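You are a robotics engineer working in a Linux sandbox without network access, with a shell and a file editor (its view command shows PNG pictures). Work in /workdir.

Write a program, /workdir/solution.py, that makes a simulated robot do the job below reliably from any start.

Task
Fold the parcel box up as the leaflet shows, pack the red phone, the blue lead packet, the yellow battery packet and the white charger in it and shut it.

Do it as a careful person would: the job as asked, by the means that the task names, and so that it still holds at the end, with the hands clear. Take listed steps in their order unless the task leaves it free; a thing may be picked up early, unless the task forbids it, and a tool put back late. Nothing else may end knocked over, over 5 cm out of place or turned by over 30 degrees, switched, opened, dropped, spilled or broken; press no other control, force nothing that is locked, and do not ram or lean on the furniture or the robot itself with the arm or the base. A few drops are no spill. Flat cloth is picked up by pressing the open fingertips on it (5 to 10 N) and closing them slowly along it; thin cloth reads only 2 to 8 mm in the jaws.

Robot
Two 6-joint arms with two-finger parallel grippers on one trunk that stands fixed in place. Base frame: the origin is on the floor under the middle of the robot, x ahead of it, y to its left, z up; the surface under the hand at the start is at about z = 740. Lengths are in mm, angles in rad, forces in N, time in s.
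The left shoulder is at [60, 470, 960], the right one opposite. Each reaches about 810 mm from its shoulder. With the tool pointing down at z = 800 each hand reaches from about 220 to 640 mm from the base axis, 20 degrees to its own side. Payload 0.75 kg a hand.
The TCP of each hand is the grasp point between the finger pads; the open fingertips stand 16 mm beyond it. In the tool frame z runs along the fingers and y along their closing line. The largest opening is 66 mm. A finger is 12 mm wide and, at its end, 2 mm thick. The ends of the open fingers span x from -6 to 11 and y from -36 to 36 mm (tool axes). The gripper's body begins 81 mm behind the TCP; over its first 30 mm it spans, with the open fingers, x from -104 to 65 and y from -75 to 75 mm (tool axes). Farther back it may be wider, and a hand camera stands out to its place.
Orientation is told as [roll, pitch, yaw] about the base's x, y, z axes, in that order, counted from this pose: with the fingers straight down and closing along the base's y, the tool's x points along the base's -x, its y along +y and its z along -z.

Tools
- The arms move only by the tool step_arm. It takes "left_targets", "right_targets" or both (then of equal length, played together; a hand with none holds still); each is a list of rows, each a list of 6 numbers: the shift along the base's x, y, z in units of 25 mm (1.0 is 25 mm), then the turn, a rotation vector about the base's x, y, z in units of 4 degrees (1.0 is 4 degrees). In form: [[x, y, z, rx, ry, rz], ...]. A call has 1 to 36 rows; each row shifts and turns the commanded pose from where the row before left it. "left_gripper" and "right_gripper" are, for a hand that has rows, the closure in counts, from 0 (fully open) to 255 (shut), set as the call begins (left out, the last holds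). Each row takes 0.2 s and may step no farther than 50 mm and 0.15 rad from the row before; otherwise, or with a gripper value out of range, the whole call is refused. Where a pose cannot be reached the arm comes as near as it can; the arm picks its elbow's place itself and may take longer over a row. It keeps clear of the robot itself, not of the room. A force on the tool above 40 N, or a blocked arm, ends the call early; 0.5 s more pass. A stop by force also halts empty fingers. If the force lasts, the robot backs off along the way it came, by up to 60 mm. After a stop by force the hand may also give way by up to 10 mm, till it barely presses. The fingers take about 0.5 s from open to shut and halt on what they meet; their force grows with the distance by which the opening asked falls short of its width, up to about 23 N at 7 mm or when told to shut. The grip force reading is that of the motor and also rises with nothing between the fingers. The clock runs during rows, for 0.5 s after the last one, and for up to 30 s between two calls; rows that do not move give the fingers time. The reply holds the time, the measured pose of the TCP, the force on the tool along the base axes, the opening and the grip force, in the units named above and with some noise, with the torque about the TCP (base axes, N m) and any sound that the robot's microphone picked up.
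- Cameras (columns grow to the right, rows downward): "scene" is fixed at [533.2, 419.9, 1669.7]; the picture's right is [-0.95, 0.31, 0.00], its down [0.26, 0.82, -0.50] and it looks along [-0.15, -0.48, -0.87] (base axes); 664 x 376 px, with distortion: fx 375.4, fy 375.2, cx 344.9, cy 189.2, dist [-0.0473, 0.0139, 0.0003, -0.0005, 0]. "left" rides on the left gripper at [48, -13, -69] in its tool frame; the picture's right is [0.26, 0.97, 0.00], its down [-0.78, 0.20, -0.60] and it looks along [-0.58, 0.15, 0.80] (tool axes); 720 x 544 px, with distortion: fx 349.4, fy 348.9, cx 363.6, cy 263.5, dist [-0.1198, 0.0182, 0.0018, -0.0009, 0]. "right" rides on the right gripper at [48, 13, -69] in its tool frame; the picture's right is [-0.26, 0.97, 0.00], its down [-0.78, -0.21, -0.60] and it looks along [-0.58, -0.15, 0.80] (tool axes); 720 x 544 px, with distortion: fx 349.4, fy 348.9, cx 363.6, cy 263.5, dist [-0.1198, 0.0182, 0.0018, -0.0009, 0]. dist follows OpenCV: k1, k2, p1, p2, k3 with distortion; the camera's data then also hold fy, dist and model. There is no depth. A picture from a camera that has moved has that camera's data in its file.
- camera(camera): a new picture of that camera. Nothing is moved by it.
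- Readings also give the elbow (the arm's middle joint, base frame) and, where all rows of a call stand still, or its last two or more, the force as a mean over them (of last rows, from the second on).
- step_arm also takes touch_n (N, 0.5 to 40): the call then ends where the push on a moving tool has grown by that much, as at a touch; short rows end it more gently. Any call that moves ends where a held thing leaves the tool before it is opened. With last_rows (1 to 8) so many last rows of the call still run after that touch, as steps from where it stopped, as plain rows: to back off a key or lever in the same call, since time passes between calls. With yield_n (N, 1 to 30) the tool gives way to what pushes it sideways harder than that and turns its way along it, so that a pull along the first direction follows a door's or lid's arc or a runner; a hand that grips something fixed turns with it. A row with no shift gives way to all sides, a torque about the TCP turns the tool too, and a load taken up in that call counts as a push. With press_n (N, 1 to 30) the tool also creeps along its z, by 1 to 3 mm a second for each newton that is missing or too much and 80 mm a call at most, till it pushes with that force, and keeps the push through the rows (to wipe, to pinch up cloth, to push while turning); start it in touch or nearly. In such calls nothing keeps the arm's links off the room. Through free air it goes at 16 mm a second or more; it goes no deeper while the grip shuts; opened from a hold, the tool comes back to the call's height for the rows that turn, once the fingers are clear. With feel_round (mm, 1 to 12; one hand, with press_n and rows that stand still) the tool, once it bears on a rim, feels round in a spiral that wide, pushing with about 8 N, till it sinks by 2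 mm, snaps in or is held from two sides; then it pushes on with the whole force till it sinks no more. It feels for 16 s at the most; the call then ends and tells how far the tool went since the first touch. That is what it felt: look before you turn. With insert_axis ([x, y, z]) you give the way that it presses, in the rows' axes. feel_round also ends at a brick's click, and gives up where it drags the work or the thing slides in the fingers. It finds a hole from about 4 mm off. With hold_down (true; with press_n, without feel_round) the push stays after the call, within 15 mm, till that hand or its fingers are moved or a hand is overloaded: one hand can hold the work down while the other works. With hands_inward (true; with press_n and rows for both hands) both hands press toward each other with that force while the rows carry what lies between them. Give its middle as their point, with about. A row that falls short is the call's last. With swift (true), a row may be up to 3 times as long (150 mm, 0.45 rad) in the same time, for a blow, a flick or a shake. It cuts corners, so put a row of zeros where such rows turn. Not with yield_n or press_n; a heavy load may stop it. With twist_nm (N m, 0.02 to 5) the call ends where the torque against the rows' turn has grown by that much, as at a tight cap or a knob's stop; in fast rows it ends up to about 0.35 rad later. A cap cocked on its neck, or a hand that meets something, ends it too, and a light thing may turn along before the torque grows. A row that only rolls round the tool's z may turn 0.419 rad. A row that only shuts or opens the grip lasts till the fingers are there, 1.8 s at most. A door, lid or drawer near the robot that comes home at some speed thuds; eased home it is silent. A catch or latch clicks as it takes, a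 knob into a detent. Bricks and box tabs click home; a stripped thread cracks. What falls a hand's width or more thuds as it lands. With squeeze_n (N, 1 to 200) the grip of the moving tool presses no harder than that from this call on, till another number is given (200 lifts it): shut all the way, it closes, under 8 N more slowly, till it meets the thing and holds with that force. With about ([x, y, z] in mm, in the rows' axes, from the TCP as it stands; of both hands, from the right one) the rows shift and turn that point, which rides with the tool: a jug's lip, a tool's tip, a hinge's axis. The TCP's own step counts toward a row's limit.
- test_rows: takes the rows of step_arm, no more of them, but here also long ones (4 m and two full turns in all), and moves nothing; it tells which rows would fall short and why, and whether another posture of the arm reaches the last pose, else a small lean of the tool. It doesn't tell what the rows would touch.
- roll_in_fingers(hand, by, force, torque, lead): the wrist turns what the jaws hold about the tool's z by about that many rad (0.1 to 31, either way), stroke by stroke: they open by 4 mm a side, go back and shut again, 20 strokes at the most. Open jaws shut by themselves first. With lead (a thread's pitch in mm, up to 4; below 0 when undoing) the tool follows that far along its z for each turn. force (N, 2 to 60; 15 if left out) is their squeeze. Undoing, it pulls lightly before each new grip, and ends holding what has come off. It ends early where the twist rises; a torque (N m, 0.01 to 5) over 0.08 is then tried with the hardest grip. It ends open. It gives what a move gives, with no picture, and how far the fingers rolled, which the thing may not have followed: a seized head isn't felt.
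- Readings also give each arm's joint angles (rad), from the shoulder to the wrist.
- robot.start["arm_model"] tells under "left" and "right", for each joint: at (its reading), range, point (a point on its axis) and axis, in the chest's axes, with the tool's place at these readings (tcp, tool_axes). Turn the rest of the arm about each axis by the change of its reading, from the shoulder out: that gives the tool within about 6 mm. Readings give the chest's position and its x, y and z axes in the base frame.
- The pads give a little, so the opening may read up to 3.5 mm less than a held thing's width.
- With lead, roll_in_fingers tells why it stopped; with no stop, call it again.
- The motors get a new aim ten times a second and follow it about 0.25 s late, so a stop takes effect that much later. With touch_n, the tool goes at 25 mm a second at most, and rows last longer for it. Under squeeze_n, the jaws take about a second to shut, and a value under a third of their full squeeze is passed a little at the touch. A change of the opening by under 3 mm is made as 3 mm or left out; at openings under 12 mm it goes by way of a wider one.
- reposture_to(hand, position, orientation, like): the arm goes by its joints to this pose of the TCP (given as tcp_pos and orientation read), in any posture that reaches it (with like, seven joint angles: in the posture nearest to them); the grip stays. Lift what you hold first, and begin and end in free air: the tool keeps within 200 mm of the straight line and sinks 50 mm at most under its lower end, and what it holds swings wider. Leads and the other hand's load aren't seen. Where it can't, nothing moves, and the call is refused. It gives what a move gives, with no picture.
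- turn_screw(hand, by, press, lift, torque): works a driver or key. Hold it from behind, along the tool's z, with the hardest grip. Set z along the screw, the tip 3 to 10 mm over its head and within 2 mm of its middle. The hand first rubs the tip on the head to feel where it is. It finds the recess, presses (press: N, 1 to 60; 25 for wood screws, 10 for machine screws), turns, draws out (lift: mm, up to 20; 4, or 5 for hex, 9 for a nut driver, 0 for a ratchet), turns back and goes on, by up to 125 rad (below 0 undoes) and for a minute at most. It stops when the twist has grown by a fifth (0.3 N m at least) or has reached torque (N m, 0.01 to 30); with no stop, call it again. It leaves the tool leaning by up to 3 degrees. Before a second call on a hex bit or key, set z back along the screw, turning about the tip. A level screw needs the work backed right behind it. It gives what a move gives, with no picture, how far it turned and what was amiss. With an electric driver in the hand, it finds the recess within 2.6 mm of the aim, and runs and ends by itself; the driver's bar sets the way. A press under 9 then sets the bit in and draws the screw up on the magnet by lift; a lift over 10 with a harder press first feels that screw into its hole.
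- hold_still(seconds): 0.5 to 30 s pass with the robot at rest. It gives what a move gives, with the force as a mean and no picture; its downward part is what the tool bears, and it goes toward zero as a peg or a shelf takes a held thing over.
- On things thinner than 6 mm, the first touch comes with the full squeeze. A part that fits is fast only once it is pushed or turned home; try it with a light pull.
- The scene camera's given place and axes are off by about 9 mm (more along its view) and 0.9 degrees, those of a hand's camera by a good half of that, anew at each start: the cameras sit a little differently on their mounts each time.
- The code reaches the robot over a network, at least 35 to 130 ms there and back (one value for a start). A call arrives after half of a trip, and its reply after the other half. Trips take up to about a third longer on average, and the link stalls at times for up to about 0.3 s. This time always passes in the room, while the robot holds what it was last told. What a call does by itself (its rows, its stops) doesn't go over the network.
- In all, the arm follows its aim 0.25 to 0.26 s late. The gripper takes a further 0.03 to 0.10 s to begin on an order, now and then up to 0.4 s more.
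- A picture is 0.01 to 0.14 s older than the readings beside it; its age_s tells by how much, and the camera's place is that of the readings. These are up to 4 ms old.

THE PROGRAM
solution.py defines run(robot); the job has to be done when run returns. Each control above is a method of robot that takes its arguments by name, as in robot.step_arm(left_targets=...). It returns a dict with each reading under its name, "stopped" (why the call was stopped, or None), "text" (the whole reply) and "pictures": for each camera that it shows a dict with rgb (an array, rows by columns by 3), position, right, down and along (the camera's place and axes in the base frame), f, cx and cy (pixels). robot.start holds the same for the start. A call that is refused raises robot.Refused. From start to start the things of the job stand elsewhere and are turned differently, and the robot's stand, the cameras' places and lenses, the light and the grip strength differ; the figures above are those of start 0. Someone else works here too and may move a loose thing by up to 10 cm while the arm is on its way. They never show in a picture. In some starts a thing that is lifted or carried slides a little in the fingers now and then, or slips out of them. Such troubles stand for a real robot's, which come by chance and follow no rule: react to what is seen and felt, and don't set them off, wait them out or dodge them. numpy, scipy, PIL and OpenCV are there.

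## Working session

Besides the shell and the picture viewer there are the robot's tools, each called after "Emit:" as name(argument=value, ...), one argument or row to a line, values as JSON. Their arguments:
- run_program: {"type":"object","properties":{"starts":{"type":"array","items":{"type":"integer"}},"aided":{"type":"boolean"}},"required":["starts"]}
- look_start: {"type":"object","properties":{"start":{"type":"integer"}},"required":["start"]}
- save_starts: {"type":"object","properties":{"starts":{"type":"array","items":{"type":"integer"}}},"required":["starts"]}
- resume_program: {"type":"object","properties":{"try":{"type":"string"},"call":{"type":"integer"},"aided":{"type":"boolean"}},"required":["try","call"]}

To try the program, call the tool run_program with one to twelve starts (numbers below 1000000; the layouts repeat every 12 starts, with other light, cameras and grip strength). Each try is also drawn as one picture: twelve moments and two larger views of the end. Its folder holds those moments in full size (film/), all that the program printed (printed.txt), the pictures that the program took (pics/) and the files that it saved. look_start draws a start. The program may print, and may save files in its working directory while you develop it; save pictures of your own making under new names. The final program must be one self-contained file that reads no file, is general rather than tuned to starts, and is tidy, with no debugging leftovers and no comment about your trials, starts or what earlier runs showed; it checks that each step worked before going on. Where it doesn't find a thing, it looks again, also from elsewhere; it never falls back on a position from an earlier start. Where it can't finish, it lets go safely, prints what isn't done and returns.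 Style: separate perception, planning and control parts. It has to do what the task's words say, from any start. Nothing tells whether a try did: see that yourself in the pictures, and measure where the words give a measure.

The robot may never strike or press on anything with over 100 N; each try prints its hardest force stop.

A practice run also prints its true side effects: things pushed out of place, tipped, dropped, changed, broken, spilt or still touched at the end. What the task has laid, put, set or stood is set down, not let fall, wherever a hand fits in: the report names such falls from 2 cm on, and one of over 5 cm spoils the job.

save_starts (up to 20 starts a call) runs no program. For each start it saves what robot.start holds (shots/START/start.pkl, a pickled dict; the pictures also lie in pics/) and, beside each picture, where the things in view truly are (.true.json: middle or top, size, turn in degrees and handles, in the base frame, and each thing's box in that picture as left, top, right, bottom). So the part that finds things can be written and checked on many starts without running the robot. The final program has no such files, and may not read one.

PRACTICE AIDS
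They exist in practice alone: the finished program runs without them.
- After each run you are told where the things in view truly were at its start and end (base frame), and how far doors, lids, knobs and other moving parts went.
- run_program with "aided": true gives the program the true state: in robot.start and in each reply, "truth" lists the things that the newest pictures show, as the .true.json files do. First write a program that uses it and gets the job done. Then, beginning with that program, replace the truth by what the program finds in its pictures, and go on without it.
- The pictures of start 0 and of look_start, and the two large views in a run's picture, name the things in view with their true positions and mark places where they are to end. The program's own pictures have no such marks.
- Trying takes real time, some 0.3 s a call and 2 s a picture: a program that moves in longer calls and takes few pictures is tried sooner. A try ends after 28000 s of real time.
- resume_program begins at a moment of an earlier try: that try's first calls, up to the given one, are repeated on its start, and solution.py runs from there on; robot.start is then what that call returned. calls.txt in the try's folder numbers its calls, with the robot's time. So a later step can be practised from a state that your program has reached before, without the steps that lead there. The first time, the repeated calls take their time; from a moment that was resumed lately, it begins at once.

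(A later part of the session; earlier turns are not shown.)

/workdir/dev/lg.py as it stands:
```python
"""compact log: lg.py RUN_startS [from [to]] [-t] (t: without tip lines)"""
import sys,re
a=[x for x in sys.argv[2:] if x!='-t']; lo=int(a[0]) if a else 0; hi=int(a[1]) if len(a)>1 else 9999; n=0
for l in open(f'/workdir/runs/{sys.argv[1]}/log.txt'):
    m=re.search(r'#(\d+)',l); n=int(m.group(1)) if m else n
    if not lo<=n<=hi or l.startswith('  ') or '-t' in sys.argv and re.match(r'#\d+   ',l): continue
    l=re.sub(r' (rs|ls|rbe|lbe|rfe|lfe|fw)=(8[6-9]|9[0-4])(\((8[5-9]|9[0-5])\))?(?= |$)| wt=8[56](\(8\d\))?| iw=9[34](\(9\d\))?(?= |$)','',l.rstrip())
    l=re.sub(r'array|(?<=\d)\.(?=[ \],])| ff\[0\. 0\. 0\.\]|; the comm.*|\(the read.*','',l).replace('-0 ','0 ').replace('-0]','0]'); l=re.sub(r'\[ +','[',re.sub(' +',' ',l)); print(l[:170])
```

```bash
cd /workdir; grep -E "^#27[2-4] " runs/072_start20/texts.txt | cut -c1-900; for s in 12 13 14 15 16 17 18 19 21 22 23; do echo "-- $s"; python dev/lg.py 072_start$s | awk '/== 7/,/== 8/' | grep -E "hold|ff\[0 0 -16|ff\[0 0 -1[45]|w22|w23" -A0 | cut -c1-110; done
```

```text
#272 step_arm {'left_targets': ([2.0, -62.0, 28.0, -0.0, -1.0, 0.0], 12)} | time: 652.3 | left_tcp_pos: [430.2, 100.9, 792.6] | left_orientation: [0.007, 0.014, 3.117] | left_ft_force: [-8.0, 11.9, 2.8] | left_wrist_torque: [-0.07, -0.19, -0.08] | left_gripper_width: 65.9 | left_grasp_force: 0.2 | left_joint angles: [0.785, 0.782, 0.0, 1.269, -0.005, 1.075, -2.379] | left_elbow: [239.0, 289.9, 1130.9] | right_tcp_pos: [427.2, -56.8, 761.3] | right_orientation: [0.01, -0.583, 1.597] | right_ft_force: [0.6, -1.7, 26.7] | right_wrist_torque: [-0.02, -0.14, -0.07] | right_gripper_width: 12.0 | right_grasp_force: 0.1 | right_joint angles: [0.684, 0.796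, 0.0, 1.501, 0.826, 0.644, -1.543] | right_elbow: [258.0, -307.8, 1127.1] | left joints allow a turn about the tool's z of: [0.698, -5.411] | chest position: [-0.2, 0.1, 960.3] | chest axes: [[1.0, 0.0, 0.0005], [0.0, 1.0, -0.0001], [-0.0005, 0
#273 step_arm {'left_targets': ([4.0, 22.0, 20.0, -5.0, -1.0, -0.0], 5), 'left_gripper': 170, 'squeeze_n': 200} | time: 653.9 | left_tcp_pos: [427.5, 120.0, 793.3] | left_orientation: [0.059, 0.011, 3.115] | left_ft_force: [8.1, -6.8, -4.2] | left_mean force: [8.94, -6.68, -3.97] | left_wrist_torque: [0.17, 0.15, -0.02] | left_gripper_width: 22.2 | left_grasp_force: 1.0 | left_joint angles: [0.745, 0.714, 0.0, 1.401, 0.045, 0.979, -2.447] | left_elbow: [236.9, 305.9, 1148.1] | right_tcp_pos: [427.2, -56.8, 761.4] | right_orientation: [0.01, -0.583, 1.597] | right_ft_force: [1.0, -1.0, 24.8] | right_mean force: [0.15, -1.49, 25.32] | right_wrist_torque: [-0.04, -0.06, -0.07] | right_gripper_width: 12.0 | right_grasp_force: 0.0 | right_joint angles: [0.684, 0.796, 0.0, 1.501, 0.826, 0.644, -1.543] | right_elbow: [258.0, -307.8, 1127.1] | left joints allow a turn about the tool's z of: [0.5
#274 step_arm {'left_targets': ([-15.0, -27.0, -75.0, 4.0, 4.0, 0.0], 35)} | time: 656.5 | left_tcp_pos: [428.9, 89.4, 773.7] | left_orientation: [0.049, 0.011, 3.124] | left_ft_force: [-0.6, 0.4, 7.7] | left_wrist_torque: [0.22, -0.08, 0.02] | left_gripper_width: 24.1 | left_grasp_force: 5.2 | left_joint angles: [0.791, 0.822, 0.0, 1.264, 0.033, 1.014, -2.384] | left_elbow: [243.0, 284.9, 1120.9] | right_tcp_pos: [428.2, -57.4, 761.7] | right_orientation: [0.012, -0.586, 1.595] | right_ft_force: [-0.9, -0.9, 4.7] | right_wrist_torque: [-0.09, -0.16, -0.05] | right_gripper_width: 12.0 | right_grasp_force: 0.1 | right_joint angles: [0.681, 0.796,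 0.0, 1.501, 0.831, 0.648, -1.55] | right_elbow: [259.2, -309.1, 1127.1] | left joints allow a turn about the tool's z of: [0.524, -5.411] | chest position: [-0.2, 0.0, 960.3] | chest axes: [[1.0, -0.0001, 0.0004], [0.0001, 1.0, 0.0], [-0.0004, 0.
-- 12
#262 hold [('right', 'base', 0, 36, -90, 33, 0)] [425 -7 178]
--
#287 l [3 -137 38] e[0 -2 0] F[-7 4 -4] w22 g1
#288 l [0 -102 7] e[-3 -4 1] F[-5 0 23] ff[0 0 -16] w22 g1
#289 l [4 -127 103] e[1 0 1] F[1 -1 -4] w22 g0
-- 13
#174 hold [('right', 'base', 0, 36, -90, 33, 0)] [418 -28 185]
--
#188 l [2 -137 38] e[-1 -1 0] F[-7 8 -3] w22 g1
#189 l [3 -99 6] e[0 -1 0] F[-3 2 19] ff[0 0 -16] w21 g0
#190 l [3 -126 102] e[0 1 0] F[2 -1 -5] w22 g0
-- 14
#238 hold [('right', 'base', 0, 36, -90, 33, 0)] [431 -5 179]
--
#252 l [1 -137 38] e[-2 -2 0] F[-9 5 -2] w22 g1
#253 l [1 -98 7] e[-2 0 1] F[-3 0 20] ff[0 0 -16] w22 g0
#254 l [4 -126 102] e[0 0 -1] F[1 0 -4] w22 g0
-- 15
#193 hold [('right', 'base', 0, 36, -90, 33, 0)] [429 -30 186]
--
#207 l [0 -138 37] e[-3 -3 -1] F[-8 7 -3] w23 g1
#208 l [2 -99 6] e[-1 -1 0] F[-3 3 22] ff[0 0 -16] w22 g0
#209 l [4 -127 101] e[1 -1 -1] F[0 2 -5] w22 g0
-- 16
#172 hold [('right', 'base', 0, 36, -90, 33, 0)] [415 -11 179]
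--
#186 l [3 -136 39] e[0 -1 1] F[-9 6 -4] w22 g0
#187 l [3 -99 7] e[0 0 1] F[-1 -1 21] ff[0 0 -16] w22 g0
#188 l [4 -126 102] e[1 0 0] F[1 -1 -4] w22 g0
-- 17
#209 hold [('right', 'base', 0, 36, -90, 33, 0)] [429 -26 186]
--
#223 l [1 -137 39] e[-2 -1 0] F[-7 6 -3] w22 g1
#224 l [2 -97 7] e[-2 2 0] F[-2 1 20] ff[0 0 -16] w22 g0
#225 l [2 -126 102] e[-1 1 0] F[0 0 -4] w22 g0
-- 18
#180 hold [('right', 'base', 0, 36, -90, 33, 0)] [416 -16 178]
--
#194 l [3 -138 37] e[0 -3 -1] F[-8 6 -3] w22 g1
#195 l [2 -102 7] e[-1 -4 1] F[-1 -2 26] ff[0 0 -16] w22 g2
#196 l [2 -126 103] e[-1 0 0] F[1 0 -5] w22 g0
-- 19
#156 hold [('right', 'base', 0, 36, -90, 33, 0)] [432 -15 182]
--
#170 l [1 -137 37] e[-2 -1 -1] F[-8 6 -3] w22 g0
#171 l [1 -98 6] e[-2 1 0] F[-4 2 22] ff[0 0 -16] w22 g0
#172 l [2 -126 101] e[-1 0 -1] F[-1 1 -4] w22 g0
-- 21
#156 hold [('left', 'base', 60, 0, 0, 0, 0)] [419 -9 180]
--
#164 hold [('right', 'base', 0, 36, -90, 33, 0)] [431 -13 180]
--
#178 l [0 -137 38] e[-3 -2 0] F[-9 8 -4] w22 g0
#179 l [2 -98 6] e[-1 0 0] F[-1 0 22] ff[0 0 -16] w21 g0
#180 l [2 -126 101] e[-1 0 -1] F[1 -1 -6] w22 g0
-- 22
#216 hold [('right', 'base', 0, 36, -90, 33, 0)] [428 -26 187]
--
#230 l [1 -137 37] e[-2 -2 -1] F[-7 8 -3] w23 g1
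#231 l [2 -99 6] e[-1 0 0] F[-5 5 22] ff[0 0 -16] w22 g0
#232 l [3 -126 103] e[0 0 1] F[1 -1 -6] w22 g0
-- 23
#176 hold [('right', 'base', 0, 36, -90, 33, 0)] [413 -23 179]
--
#190 l [3 -138 36] e[-1 -3 -2] F[-10 7 -3] w22 g1
#191 l [2 -106 15] e[-1 -8 9] F[12 -15 33] ff[0 0 -16] w25 g8
#192 l [3 -128 102] e[0 -1 0] F[0 0 -5] w22 g0
```

```bash
cd /workdir; grep -E "look" runs/072_start20/log.txt | awk -F'#' '{split($2,a," "); if (a[1]>=225 && a[1]<=281) print}' | cut -c1-150; cat dev/sheet.py | head -30; ls runs/072_start20/pics | sed -n '1,200p' | tr '\n' ' ' | cut -c1-1500
```

```text
#226 look r ok d[ 3. -0.  0.] rs=92 rbe=90 rfe=-29 ls=90 lbe=89(92) lfe=-33
#228 look r ok d[4. 0. 0.] rs=92 rbe=90 ls=90 lbe=89
#232 look l ok d[5. 0. 0.] rs=91 rbe=90 rfe=-29 ls=90 lbe=89
#239 look l ok d[ 6. -1.  0.] rs=92 rbe=90 rfe=90(89?) ls=90 lbe=89
#241 look l ok d[ 6. -0.  0.] rs=92 rbe=90 rfe=90 ls=90 lbe=89
#243 look l ok d[ 6. -0.  0.] rs=92 rbe=90 ls=90 lbe=89 lfe=-33
#250 look l ok d[ 6. -1.  0.] rs=92 rbe=90 ls=92 lbe=89 lfe=91(89?)
#252 look l ok d[ 6. -0. -0.] rs=92 rbe=90 rfe=90 ls=92 lbe=89 lfe=91(89?)
#254 look l ok d[ 5. -1. -0.] rs=92 rbe=90 rfe=90 ls=92 lbe=89 lfe=91
#257 look r ok d[ 5. -0. -0.] rs=92 rbe=90 rfe=90 ls=92 lbe=89 lfe=91
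#261 look l ok d[ 5. -0.  0.] rs=92 rbe=90 rfe=90 ls=92 lbe=89 lfe=91
#268 look l ok d[ 5. -1.  0.] iw=12(9) rs=92 rbe=90 rfe=90 ls=92 lbe=89 lfe=91
#270 look l ok d[ 5. -1.  0.] iw=12(9) rs=92 rbe=90 rfe=90 ls=92 lbe=89 lfe=91
#277 look l ok d[-1. -3. -1.] wt=3(0) iw=77 rs=78(89) rbe=80(92) rfe=89 ls=73(93) lbe=84(89) lfe=90
#280 look r ok d[-2. -3. -1.] wt=3(-0) iw=77 rs=78(88) rbe=80(92) rfe=89 ls=73(93) lbe=84(89) lfe=90
import sys,pickle,cv2,numpy as np,glob
run=sorted(glob.glob('/workdir/runs/%s*'%sys.argv[1]))[-1] if sys.argv[1]!='last' else sorted(glob.glob('/workdir/runs/*'))[-1]
P=pickle.load(open(run+'/pics.pkl','rb')); cols=int(sys.argv[2]) if len(sys.argv)>2 else 3
if len(sys.argv)>3: P=[P[int(i)] for i in sys.argv[3].split(',')] if ',' in sys.argv[3] else P[slice(*[int(x) if x else None for x in sys.argv[3].split(':')])]
W=1440//cols; H=W*544//720; ims=[]
for e in P:
    im=e['pic']['rgb'][:,:,::-1]
    if e['c']!='scene': im=im[::-1,::-1]
    k=min(W/im.shape[1],H/im.shape[0]); im=cv2.resize(im,None,fx=k,fy=k,interpolation=cv2.INTER_AREA); o=np.zeros((H,W,3),'u1'); o[:im.shape[0],:im.shape[1]]=im[:H,:W]
    cv2.putText(o,e['c'][0]+e['tag'],(3,15),0,.55,(0,255,255),1,cv2.LINE_AA); ims.append(o)
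while len(ims)%cols: ims.append(np.zeros((H,W,3),'u1'))
cv2.imwrite('/workdir/w/a.png',np.vstack([np.hstack(ims[i:i+cols]) for i in range(0,len(ims),cols)]))
000_left.json 000_left.png 000_right.json 000_right.png 000_scene.json 000_scene.png 003_right.json 003_right.png 005_right.json 005_right.png 008_right.json 008_right.png 010_left.json 010_left.png 013_left.json 013_left.png 015_left.json 015_left.png 018_left.json 018_left.png 021_left.json 021_left.png 036_left.json 036_left.png 042_left.json 042_left.png 043_left.json 043_left.png 046_left.json 046_left.png 049_left.json 049_left.png 050_left.json 050_left.png 051_left.json 051_left.png 053_left.json 053_left.png 056_left.json 056_left.png 070_left.json 070_left.png 079_left.json 079_left.png 092_left.json 092_left.png 106_left.json 106_left.png 111_right.json 111_right.png 119_left.json 119_left.png 122_left.json 122_left.png 125_right.json 125_right.png 129_left.json 129_left.png 137_left.json 137_left.png 139_left.json 139_left.png 157_left.json 157_left.png 162_left.json 162_left.png 167_left.json 167_left.png 171_right.json 171_right.png 177_right.json 177_right.png 181_left.json 181_left.png 185_right.json 185_right.png 193_right.json 193_right.png 200_right.json 200_right.png 202_right.json 202_right.png 205_right.json 205_right.png 224_right.json 224_right.png 227_left.json 227_left.png 231_right.json 231_right.png 239_right.json 239_right.png 241_right.json 241_right.png 243_right.json 243_right.png 251_right.json 251_right.png 254_right.json 254_right.png 258_right.json 258_right.png 263_right.json 263_right.png 266_right.json 266_right.png 270_left.json 270_lef
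```

```bash
cd /workdir; for s in 12 14 16 17 21 22; do echo "---- $s"; python dev/lg.py 072_start$s | grep -E -B3 -A2 "passed its limit|no hand" | grep -v "TROUBLE stopped" | cut -c1-135; done
```

```text
---- 12
#366 look r ok d[-2 4 0] wt=84 iw=95 bw=42 flap=17
== 11 pack the things #366 t1138
#367 l [-1 -38 78] e[0 0 -1] F[-7 5 -4] w66 g0
#367 TROUBLE no hand can take the red phone
#368 look l ok d[-3 4 1] wt=84 iw=95 flap=17
#370 find_on_table ('red phone', True, ([675, 263, 90]), None, ([682.0, 260.0, 748.0], 91.0, 0))
---- 14
#81 r [-58 247 10] e[2 0 0] F[-1 -2 4] w12 g0
#82 r [-60 247 3] e[0 0 1] F[-1 -2 17] ff[0 0 -12] w12 g0
#82 hold [('left', 'base', 60, 0, 225, 0, 0), ('right', 'lid', -60, 250, 270, 0, 0)] [355 -36 162]
#83 ! stopped in row 3 (right hand): the force on the tool passed its limit at 40 N 
#84 l [60 -2 88] e[1 -1 -10] F[1 -1 -4] w12 g0
#85 r [-55 253 91] e[4 6 -3] F[0 1 -5] w12 g0
---- 16
#240 r [0 315 8] e[3 2 -2] F[5 2 3] w66 g0
#241 r [-1 315 2] e[2 1 1] F[6 4 28] ff[0 0 -20] w66 g0
#242 r [-1 309 2] e[2 0 1] F[10 9 34] ff[0 -4 -22] w56 g16
#243 ! stopped in row 2 (right hand): the force on the tool passed its limit at 46 N 
#243 r [-3 310 3] e[0 7 -14] F[-3 -1 0] ff[0 -3 -18] w58 g1
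#244 l [1 -39 75] e[1 -1 -5] F[-8 8 -4] w66 g0
#245 r [-1 314 91] e[3 2 -3] F[1 1 -5] w66 g0
---- 17
#33 r [2 167 11] e[2 1 -1] F[-3 -1 3] w12 g0
#34 r [3 167 6] e[3 0 3] F[5 2 29] ff[0 0 -12] w10 g0
#34 hold [('left', 'inner wall', -60, -170, 180, 15, 0), ('right', 'lid', 0, 170, 270, 0, 0)] [353 -114 190]
#35 ! stopped in row 3 (left hand): the force on the tool passed its limit at 40 N 
#36 l [-35 -172 90] e[5 -2 -2] F[-1 2 -6] w12 g0
#37 r [8 166 93] e[8 -1 -4] F[2 0 -5] w12 g0
--
#276 look r ok d[6 3 0] wt=88(84) iw=91(95)
#277 r [-1 313 7] e[2 0 -2] F[7 3 4] w66 g0
#278 r [-3 313 4] e[0 -1 3] F[3 -1 29] ff[0 0 -20] w65 g0
#279 ! stopped in row 5 (right hand): the force on the tool passed its limit at 40 N 
#279 r [-3 316 4] e[0 6 3] F[3 3 8] ff[0 -4 -22] w66 g0
#280 l [3 -41 75] e[0 -2 -4] F[-6 6 -4] w66 g0
#281 r [-3 316 91] e[0 -2 -3] F[2 0 -5] w66 g0
---- 21
#234 r [-2 310 3] e[1 0 2] F[11 10 32] ff[0 -4 -22] w55 g16
#235 r [-3 310 17] e[1 7 -1] F[6 10 26] ff[0 -3 -18] w44 g14
#236 r [-3 314 10] e[1 6 1] F[-3 1 1] ff[0 0 -4] w44 g6
#237 ! stopped in row 2 (left hand): the force on the tool passed its limit at 40 N 
#237 r [-4 316 13] e[-1 2 -33] F[6 3 1] w66 g0
#238 l [1 -39 75] e[1 0 -4] F[-8 9 -4] w66 g0
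#239 r [-3 297 96] e[1 1 -5] F[0 1 -5] w66 g0
---- 22
#166 r [0 -3 10] e[0 0 0] F[-2 -2 3] w66 g0
#167 r [0 -2 3] e[0 1 0] F[6 4 17] ff[0 0 -12] w66 g0
#167 hold [('right', 'base', 0, 0, 270, 0, 0)] [425 -159 185]
#168 ! stopped in row 3 (right hand): the force on the tool passed its limit at 40 N 
#169 r [1 -3 90] e[3 2 -3] F[1 1 -3] w66 g0
#170 look r ok d[0 -2 0] lfe=-34(-3)
```

```bash
cd /workdir; python dev/lg.py 072_start12 | grep -E "phone|TROUBLE|drag" | cut -c1-170; python dev/lg.py 072_start12 370 392 | cut -c1-120
```

```text
#14 find_on_table ('red phone', True, ([637, 122, 116]), None, ([639.0, 120.0, 748.0], 115.0, 0))
#16 find_on_table ('red phone', True, ([634, 123, 116]), None, ([639.0, 120.0, 748.0], 115.0, 0))
#23 find_on_table ('red phone', True, ([634, 64, 114]), None, ([636.0, 63.0, 748.0], 113.0, 0))
#23 TROUBLE the red phone has been moved
#30 find_on_table ('red phone', True, ([632, 65, 114]), None, ([636.0, 63.0, 748.0], 113.0, 0))
#38 find_on_table ('red phone', True, ([611, 111, 82]), None, ([613.0, 111.0, 748.0], 83.0, 0))
#97 drag [('left', 'front wall', 60, -110, 225, 15, 0), ('right', 'left side', -130, 0, 225, 30, 0)] [303 -149 115] [434 -2 172] got [437 -22 164]
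#111 drag [('left', 'base', 60, 0, 225, 0, 0), ('right', 'lid', -60, 250, 270, 0, 0)] [437 -22 164] [440 5 175] got [447 3 172]
#150 drag [('left', 'base', 60, 0, 180, 0, 0)] [450 0 173] [368 -55 173] got [375 -43 175]
#188 drag [('left', 'base', 60, 0, 180, 0, 0)] [370 -43 173] [416 20 173] got [415 11 170]
#200 drag [('left', 'base', 60, 0, 180, 0, 0), ('right', 'lid', -60, 250, 270, 0, 0)] [415 11 170] [416 -10 180] got [421 -8 178]
#343 drag [('left', 'base', 60, 0, 0, 0, 0)] [427 -8 177] [392 35 177] got [397 34 178]
#367 TROUBLE no hand can take the red phone
#370 find_on_table ('red phone', True, ([675, 263, 90]), None, ([682.0, 260.0, 748.0], 91.0, 0))
#381 find_in_box ('red phone', True, None, ([47, 8, -179]), ([346.0, 26.0, 751.0], -1.0, 0))
#434 drag [('right', 'back wall', 60, 115, 90, 0, 0)] [390 38 179] [428 80 179] got [420 74 180]
#502 drag [('right', 'back wall', -60, 115, 90, 0, 0)] [417 75 178] [416 65 178] got [421 67 176]
#527 drag [('right', 'back wall', -60, 115, 90, 0, 0)] [421 70 176] [404 35 176] got [419 50 171]
#370 find_on_table ('red phone', True, ([675, 263, 90]), None, ([682.0, 260.0, 748.0], 91.0, 0))
#371 l [-262 -237 40] e[0 2 1] F[12 -3 3] w66 g0
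#372 l [-273 -240 7] e[1 -1 0] F[13 -3 2] w66 g0
#373 l [-276 -239 7] e[-1 0 -1] F[4 0 4] w48 g27
#374 l [-274 -239 80] e[0 0 -2] F[-6 2 -6] w48 g27
#376 look l ok d[-2 3 1] wt=84 iw=95 bw=42 flap=17
#377 l [50 6 37] e[1 -2 -1] F[-1 -1 2] w48 g27
#378 l [51 8 10] e[2 0 0] F[2 -2 7] ff[0 0 -3] w48 g27
#379 l [51 8 10] e[2 1 -1] F[0 -2 -5] w53 g0
#380 l [50 10 121] e[1 2 0] F[0 0 -4] w53 g0
#381 look l ok d[-1 3 0] wt=84 iw=95 bw=41 lid=16 flap=17(14)
#381 find_in_box ('red phone', True, None, ([47, 8, -179]), ([346.0, 26.0, 751.0], -1.0, 0))
#383 find_on_table ('blue lead packet', True, ([658, 362, 90]), None, ([661.0, 359.0, 750.0], 90.0, 0))
#384 l [-251 -329 39] e[1 0 -3] F[14 -2 1] w60 g0
#385 l [-257 -330 8] e[0 0 0] F[14 -2 3] w60 g0
#386 l [-259 -331 8] e[-2 -1 0] F[13 -2 2] w40 g27
#387 l [-257 -331 82] e[1 -1 -1] F[1 -1 -5] w40 g27
#390 look l ok d[-2 0 0] wt=84 iw=95 flap=17(14)
#391 l [-3 -17 38] e[0 0 0] F[-2 1 3] w40 g27
#392 l [-3 -17 12] e[0 0 2] F[-2 1 8] ff[0 0 -3] w40 g26
```

View /workdir/runs/072_start12/film.png

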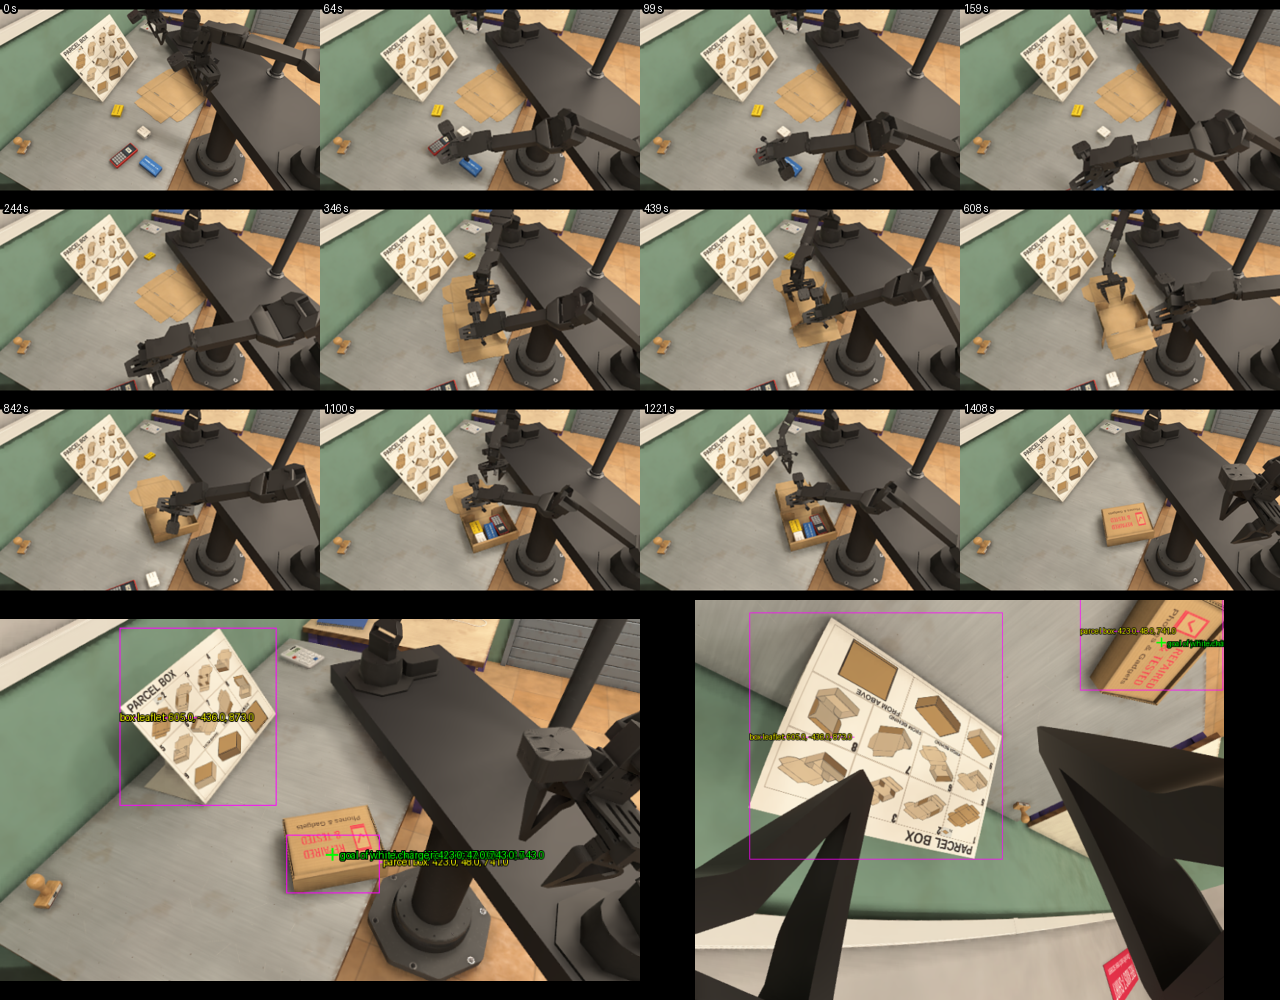

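```bash
cd /workdir; wc -l src/*.py; cat src/e_job.py
```

```text
   315 src/a_model.py
   702 src/b_perception.py
   609 src/c_moves.py
   426 src/c_plans.py
   442 src/d_control.py
   187 src/e_job.py
  2681 total


# ======================================================================================
# The job
# ======================================================================================

# Postures from which the hand cameras see the whole table: hand, place of the tip, azimuth and lean.
SURVEY = (("right", (450, -100, 1000), 180, 0), ("right", (420, -400, 1050), 90, 0), ("right", (380, -260, 1050), -90, 0),
          ("left", (420, 60, 1000), -90, 5), ("left", (380, 330, 1040), -90, 0), ("left", (480, 200, 1040), 0, 0),
          ("left", (430, 150, 1040), 90, 0))


class Job:
    """Goes through the steps, checks each, and does again what hasn't worked."""

    def __init__(self, robot):
        self.rig, self.belief = Rig(robot), Belief()
        self.planner = Planner(self.belief)
        self.hands = Hands(self.rig, self.belief, self.planner)

    def overviews(self, stops, lower=0):
        for side, tip, azimuth, lean in stops:
            self.hands.travel(side, joints_for(side, Pose(tip - lower * UP, tool(azimuth, lean))), OPEN)
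            yield self.rig.view(side)

    def survey(self):
        """Calibrates the cameras and finds the blank, the table and the things."""
        views = [self.rig.view(side, self.rig.robot.start) for side in SIDES]
        for view in views:
            self.belief.fit_fingers(view)
        prior = self.belief.x.copy(), self.belief.P.copy()
        for lower in (0, 40):
            self.belief.x, self.belief.P = prior[0].copy(), prior[1].copy()
            views = views[-2:] + list(self.overviews(SURVEY, lower))
            if self.belief.find_blank(views) > 100:
                break
        else:
            raise Trouble("the flat box is nowhere to be seen")
        self.belief.map_table(views)
        for name in THINGS:
            self.belief.find_on_table(name, views)
        self.belief.map_table(views)

    def locate(self, name, side="left", near=None):
        """Looks for a thing that isn't known to be on the table or in the box: first near a place, then everywhere."""
        def close_views():
            for _ in self.hands.tour(side, np.r_[near[:2], self.belief.x[HEIGHT]], 3):
                yield self.hands.observe(side)[0]

        if name in self.belief.things or name in self.belief.packed:
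            return
        for view in itertools.chain(close_views() if near is not None else [], self.overviews(SURVEY[::-1], 30)):
            if self.belief.find_in_box(name, [view]) or self.belief.find_on_table(name, [view]):
                return
        raise Trouble(f"the {name} is nowhere to be seen")

    def bring_near(self, name):
        """Pulls a thing to where a hand can take it, if need be; returns whether one can now."""
        if not self.planner.grasps(name):
            plan = self.planner.pull(name)
            if plan:
                self.hands.pull(name, *plan)
        return bool(self.planner.grasps(name))

    def move_aside(self, blocked, spots):
        """Takes the first of the things that are in the way to a place clear of the box at all these spots."""
        name = next(name for k, name in enumerate(THINGS) if blocked >> k & 1)
        if not self.bring_near(name):
            raise Trouble(f"no hand can take the {name}")
        grasp, spot = self.planner.free_spot(name, self.planner.grasps(name), spots)
        frame = on_table(spot, self.belief.x[HEIGHT])
        self.hands.take(name, grasp)
        self.hands.travel(grasp.side, self.hands.joints(grasp.side, carried(frame, grasp_aim(name, grasp, CARRY))))
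        self.hands.perform(set_down(name, grasp, frame), WORLD)
        self.belief.things[name] = spot

    def arrange(self, steps):
        """Brings the box to where the first step, and as many after it as can be, is within reach; returns its script."""
        drags = 0
        for _ in range(12):
            goal, script, blocked = self.planner.work_spot(steps, drags)
            if script and not blocked:
                return script
            spots = [self.belief.spot]
            if goal is not None:
                holds, way, crossed = self.planner.drag(goal)
                blocked, spots = blocked | crossed, [*way, goal]
            for side in SIDES:
                self.hands.withdraw(side)
            if blocked:
                self.move_aside(blocked, np.array(spots))
            else:
                self.hands.drag(holds, way)
                drags += 1
        raise Trouble("the box can't be brought within reach")

    def recover(self, trouble, hinges=()):
        """Lets go after a mishap and finds out how things stand; returns whether these hinges could be made out."""
        print(f"Trying again: {trouble}.")
        last = {side: self.hands.tip(side).p for side in SIDES if self.hands.loads[side]}
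        self.let_go()
        self.belief.loosen(SPOT, (6, 6, 3))
        self.belief.suppose({name: (-10, self.belief.angle(name), 124) for name in hinges})
        for side, names in [("left", ())] + [(side, hinges) for side in SIDES if hinges]:
            with contextlib.suppress(Trouble):
                self.hands.look(side, names)
        for name in THINGS:
            self.locate(name, *next(iter(last.items()), ()))
        guesses = {name: self.belief.unsure.pop(name).angle for name in hinges if name in self.belief.unsure}
        for name, angle in guesses.items():
            self.belief.expect(name, angle, 8)
        self.hands.angles.update(guesses)
        return not guesses

    def fold(self, steps):
        """Does the first of these steps."""
        step, self.rig.effort = steps[0], 1.0
        for attempt in range(5):
            try:
                self.hands.perform(self.arrange(steps)(self.hands.angles))
            except Trouble as trouble:
                if not self.recover(trouble, list(step.least)):
                    continue
            if all(self.belief.angle(name) >= least - min(3 * attempt, 6) for name, least in step.least.items()):
                return
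        raise Trouble(f"could not {step.name}")

    def pack_next(self):
        """Packs the first thing that can be taken."""
        waiting = [name for name in THINGS if name not in self.belief.packed]
        name = next((name for name in waiting if self.bring_near(name)), waiting[0])
        steps = [self.planner.stow_step(other) for other in sorted(waiting, key=name.__ne__)]
        if not steps[0].options:
            raise Trouble(f"no hand can take the {name}")
        self.hands.perform(self.arrange([step for step in steps if step.options])(self.hands.angles))
        side = min(SIDES, key=lambda side: np.linalg.norm(self.hands.tip(side).p - self.belief.frame.p))
        self.belief.packed[name] = np.r_[THINGS[name].berth, 0]
        if not self.belief.find_in_box(name, [self.hands.observe(side)[0]]):
            del self.belief.packed[name]
            self.locate(name, side, self.belief.frame.p)

    def pack(self):
        self.let_go()
        for _ in range(14):
            for name in THINGS:
                self.locate(name)
            if len(self.belief.packed) == len(THINGS):
                return
            try:
                self.pack_next()
            except Trouble as trouble:
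                self.recover(trouble)
        raise Trouble("could not pack the " + " and the ".join(name for name in THINGS if name not in self.belief.packed))

    def let_go(self):
        """Opens the hands and backs them away; one that is in the other's way gets a second turn."""
        for side in SIDES * 2:
            with contextlib.suppress(Stopped):
                self.hands.withdraw(side, OPEN)
            self.hands.loads[side] = None

    def tasks(self):
        """All that has to be done, in order, as (name, function)."""
        yield "find the box and the things", self.survey
        for k, step in enumerate(FOLDING):
            yield step.name, lambda k=k: self.fold(FOLDING[k:])
        yield "pack the things", self.pack
        for k, step in enumerate(CLOSING):
            yield step.name, lambda k=k: self.fold(CLOSING[k:])


def run(robot):
    job = Job(robot)
    tasks = list(job.tasks())
    try:
        while tasks:
            tasks[0][1]()
            del tasks[0]
        print("The box is packed and shut.")
    except (Trouble, robot.Refused) as trouble:
        print(f"Giving up: {trouble}. Not done: {'; '.join(name for name, _ in tasks)}.")
    try:
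        job.let_go()
        for side in SIDES:
            job.hands.park(side)
    except (Trouble, robot.Refused) as trouble:
        print(f"The hands stay where they are: {trouble}.")
```

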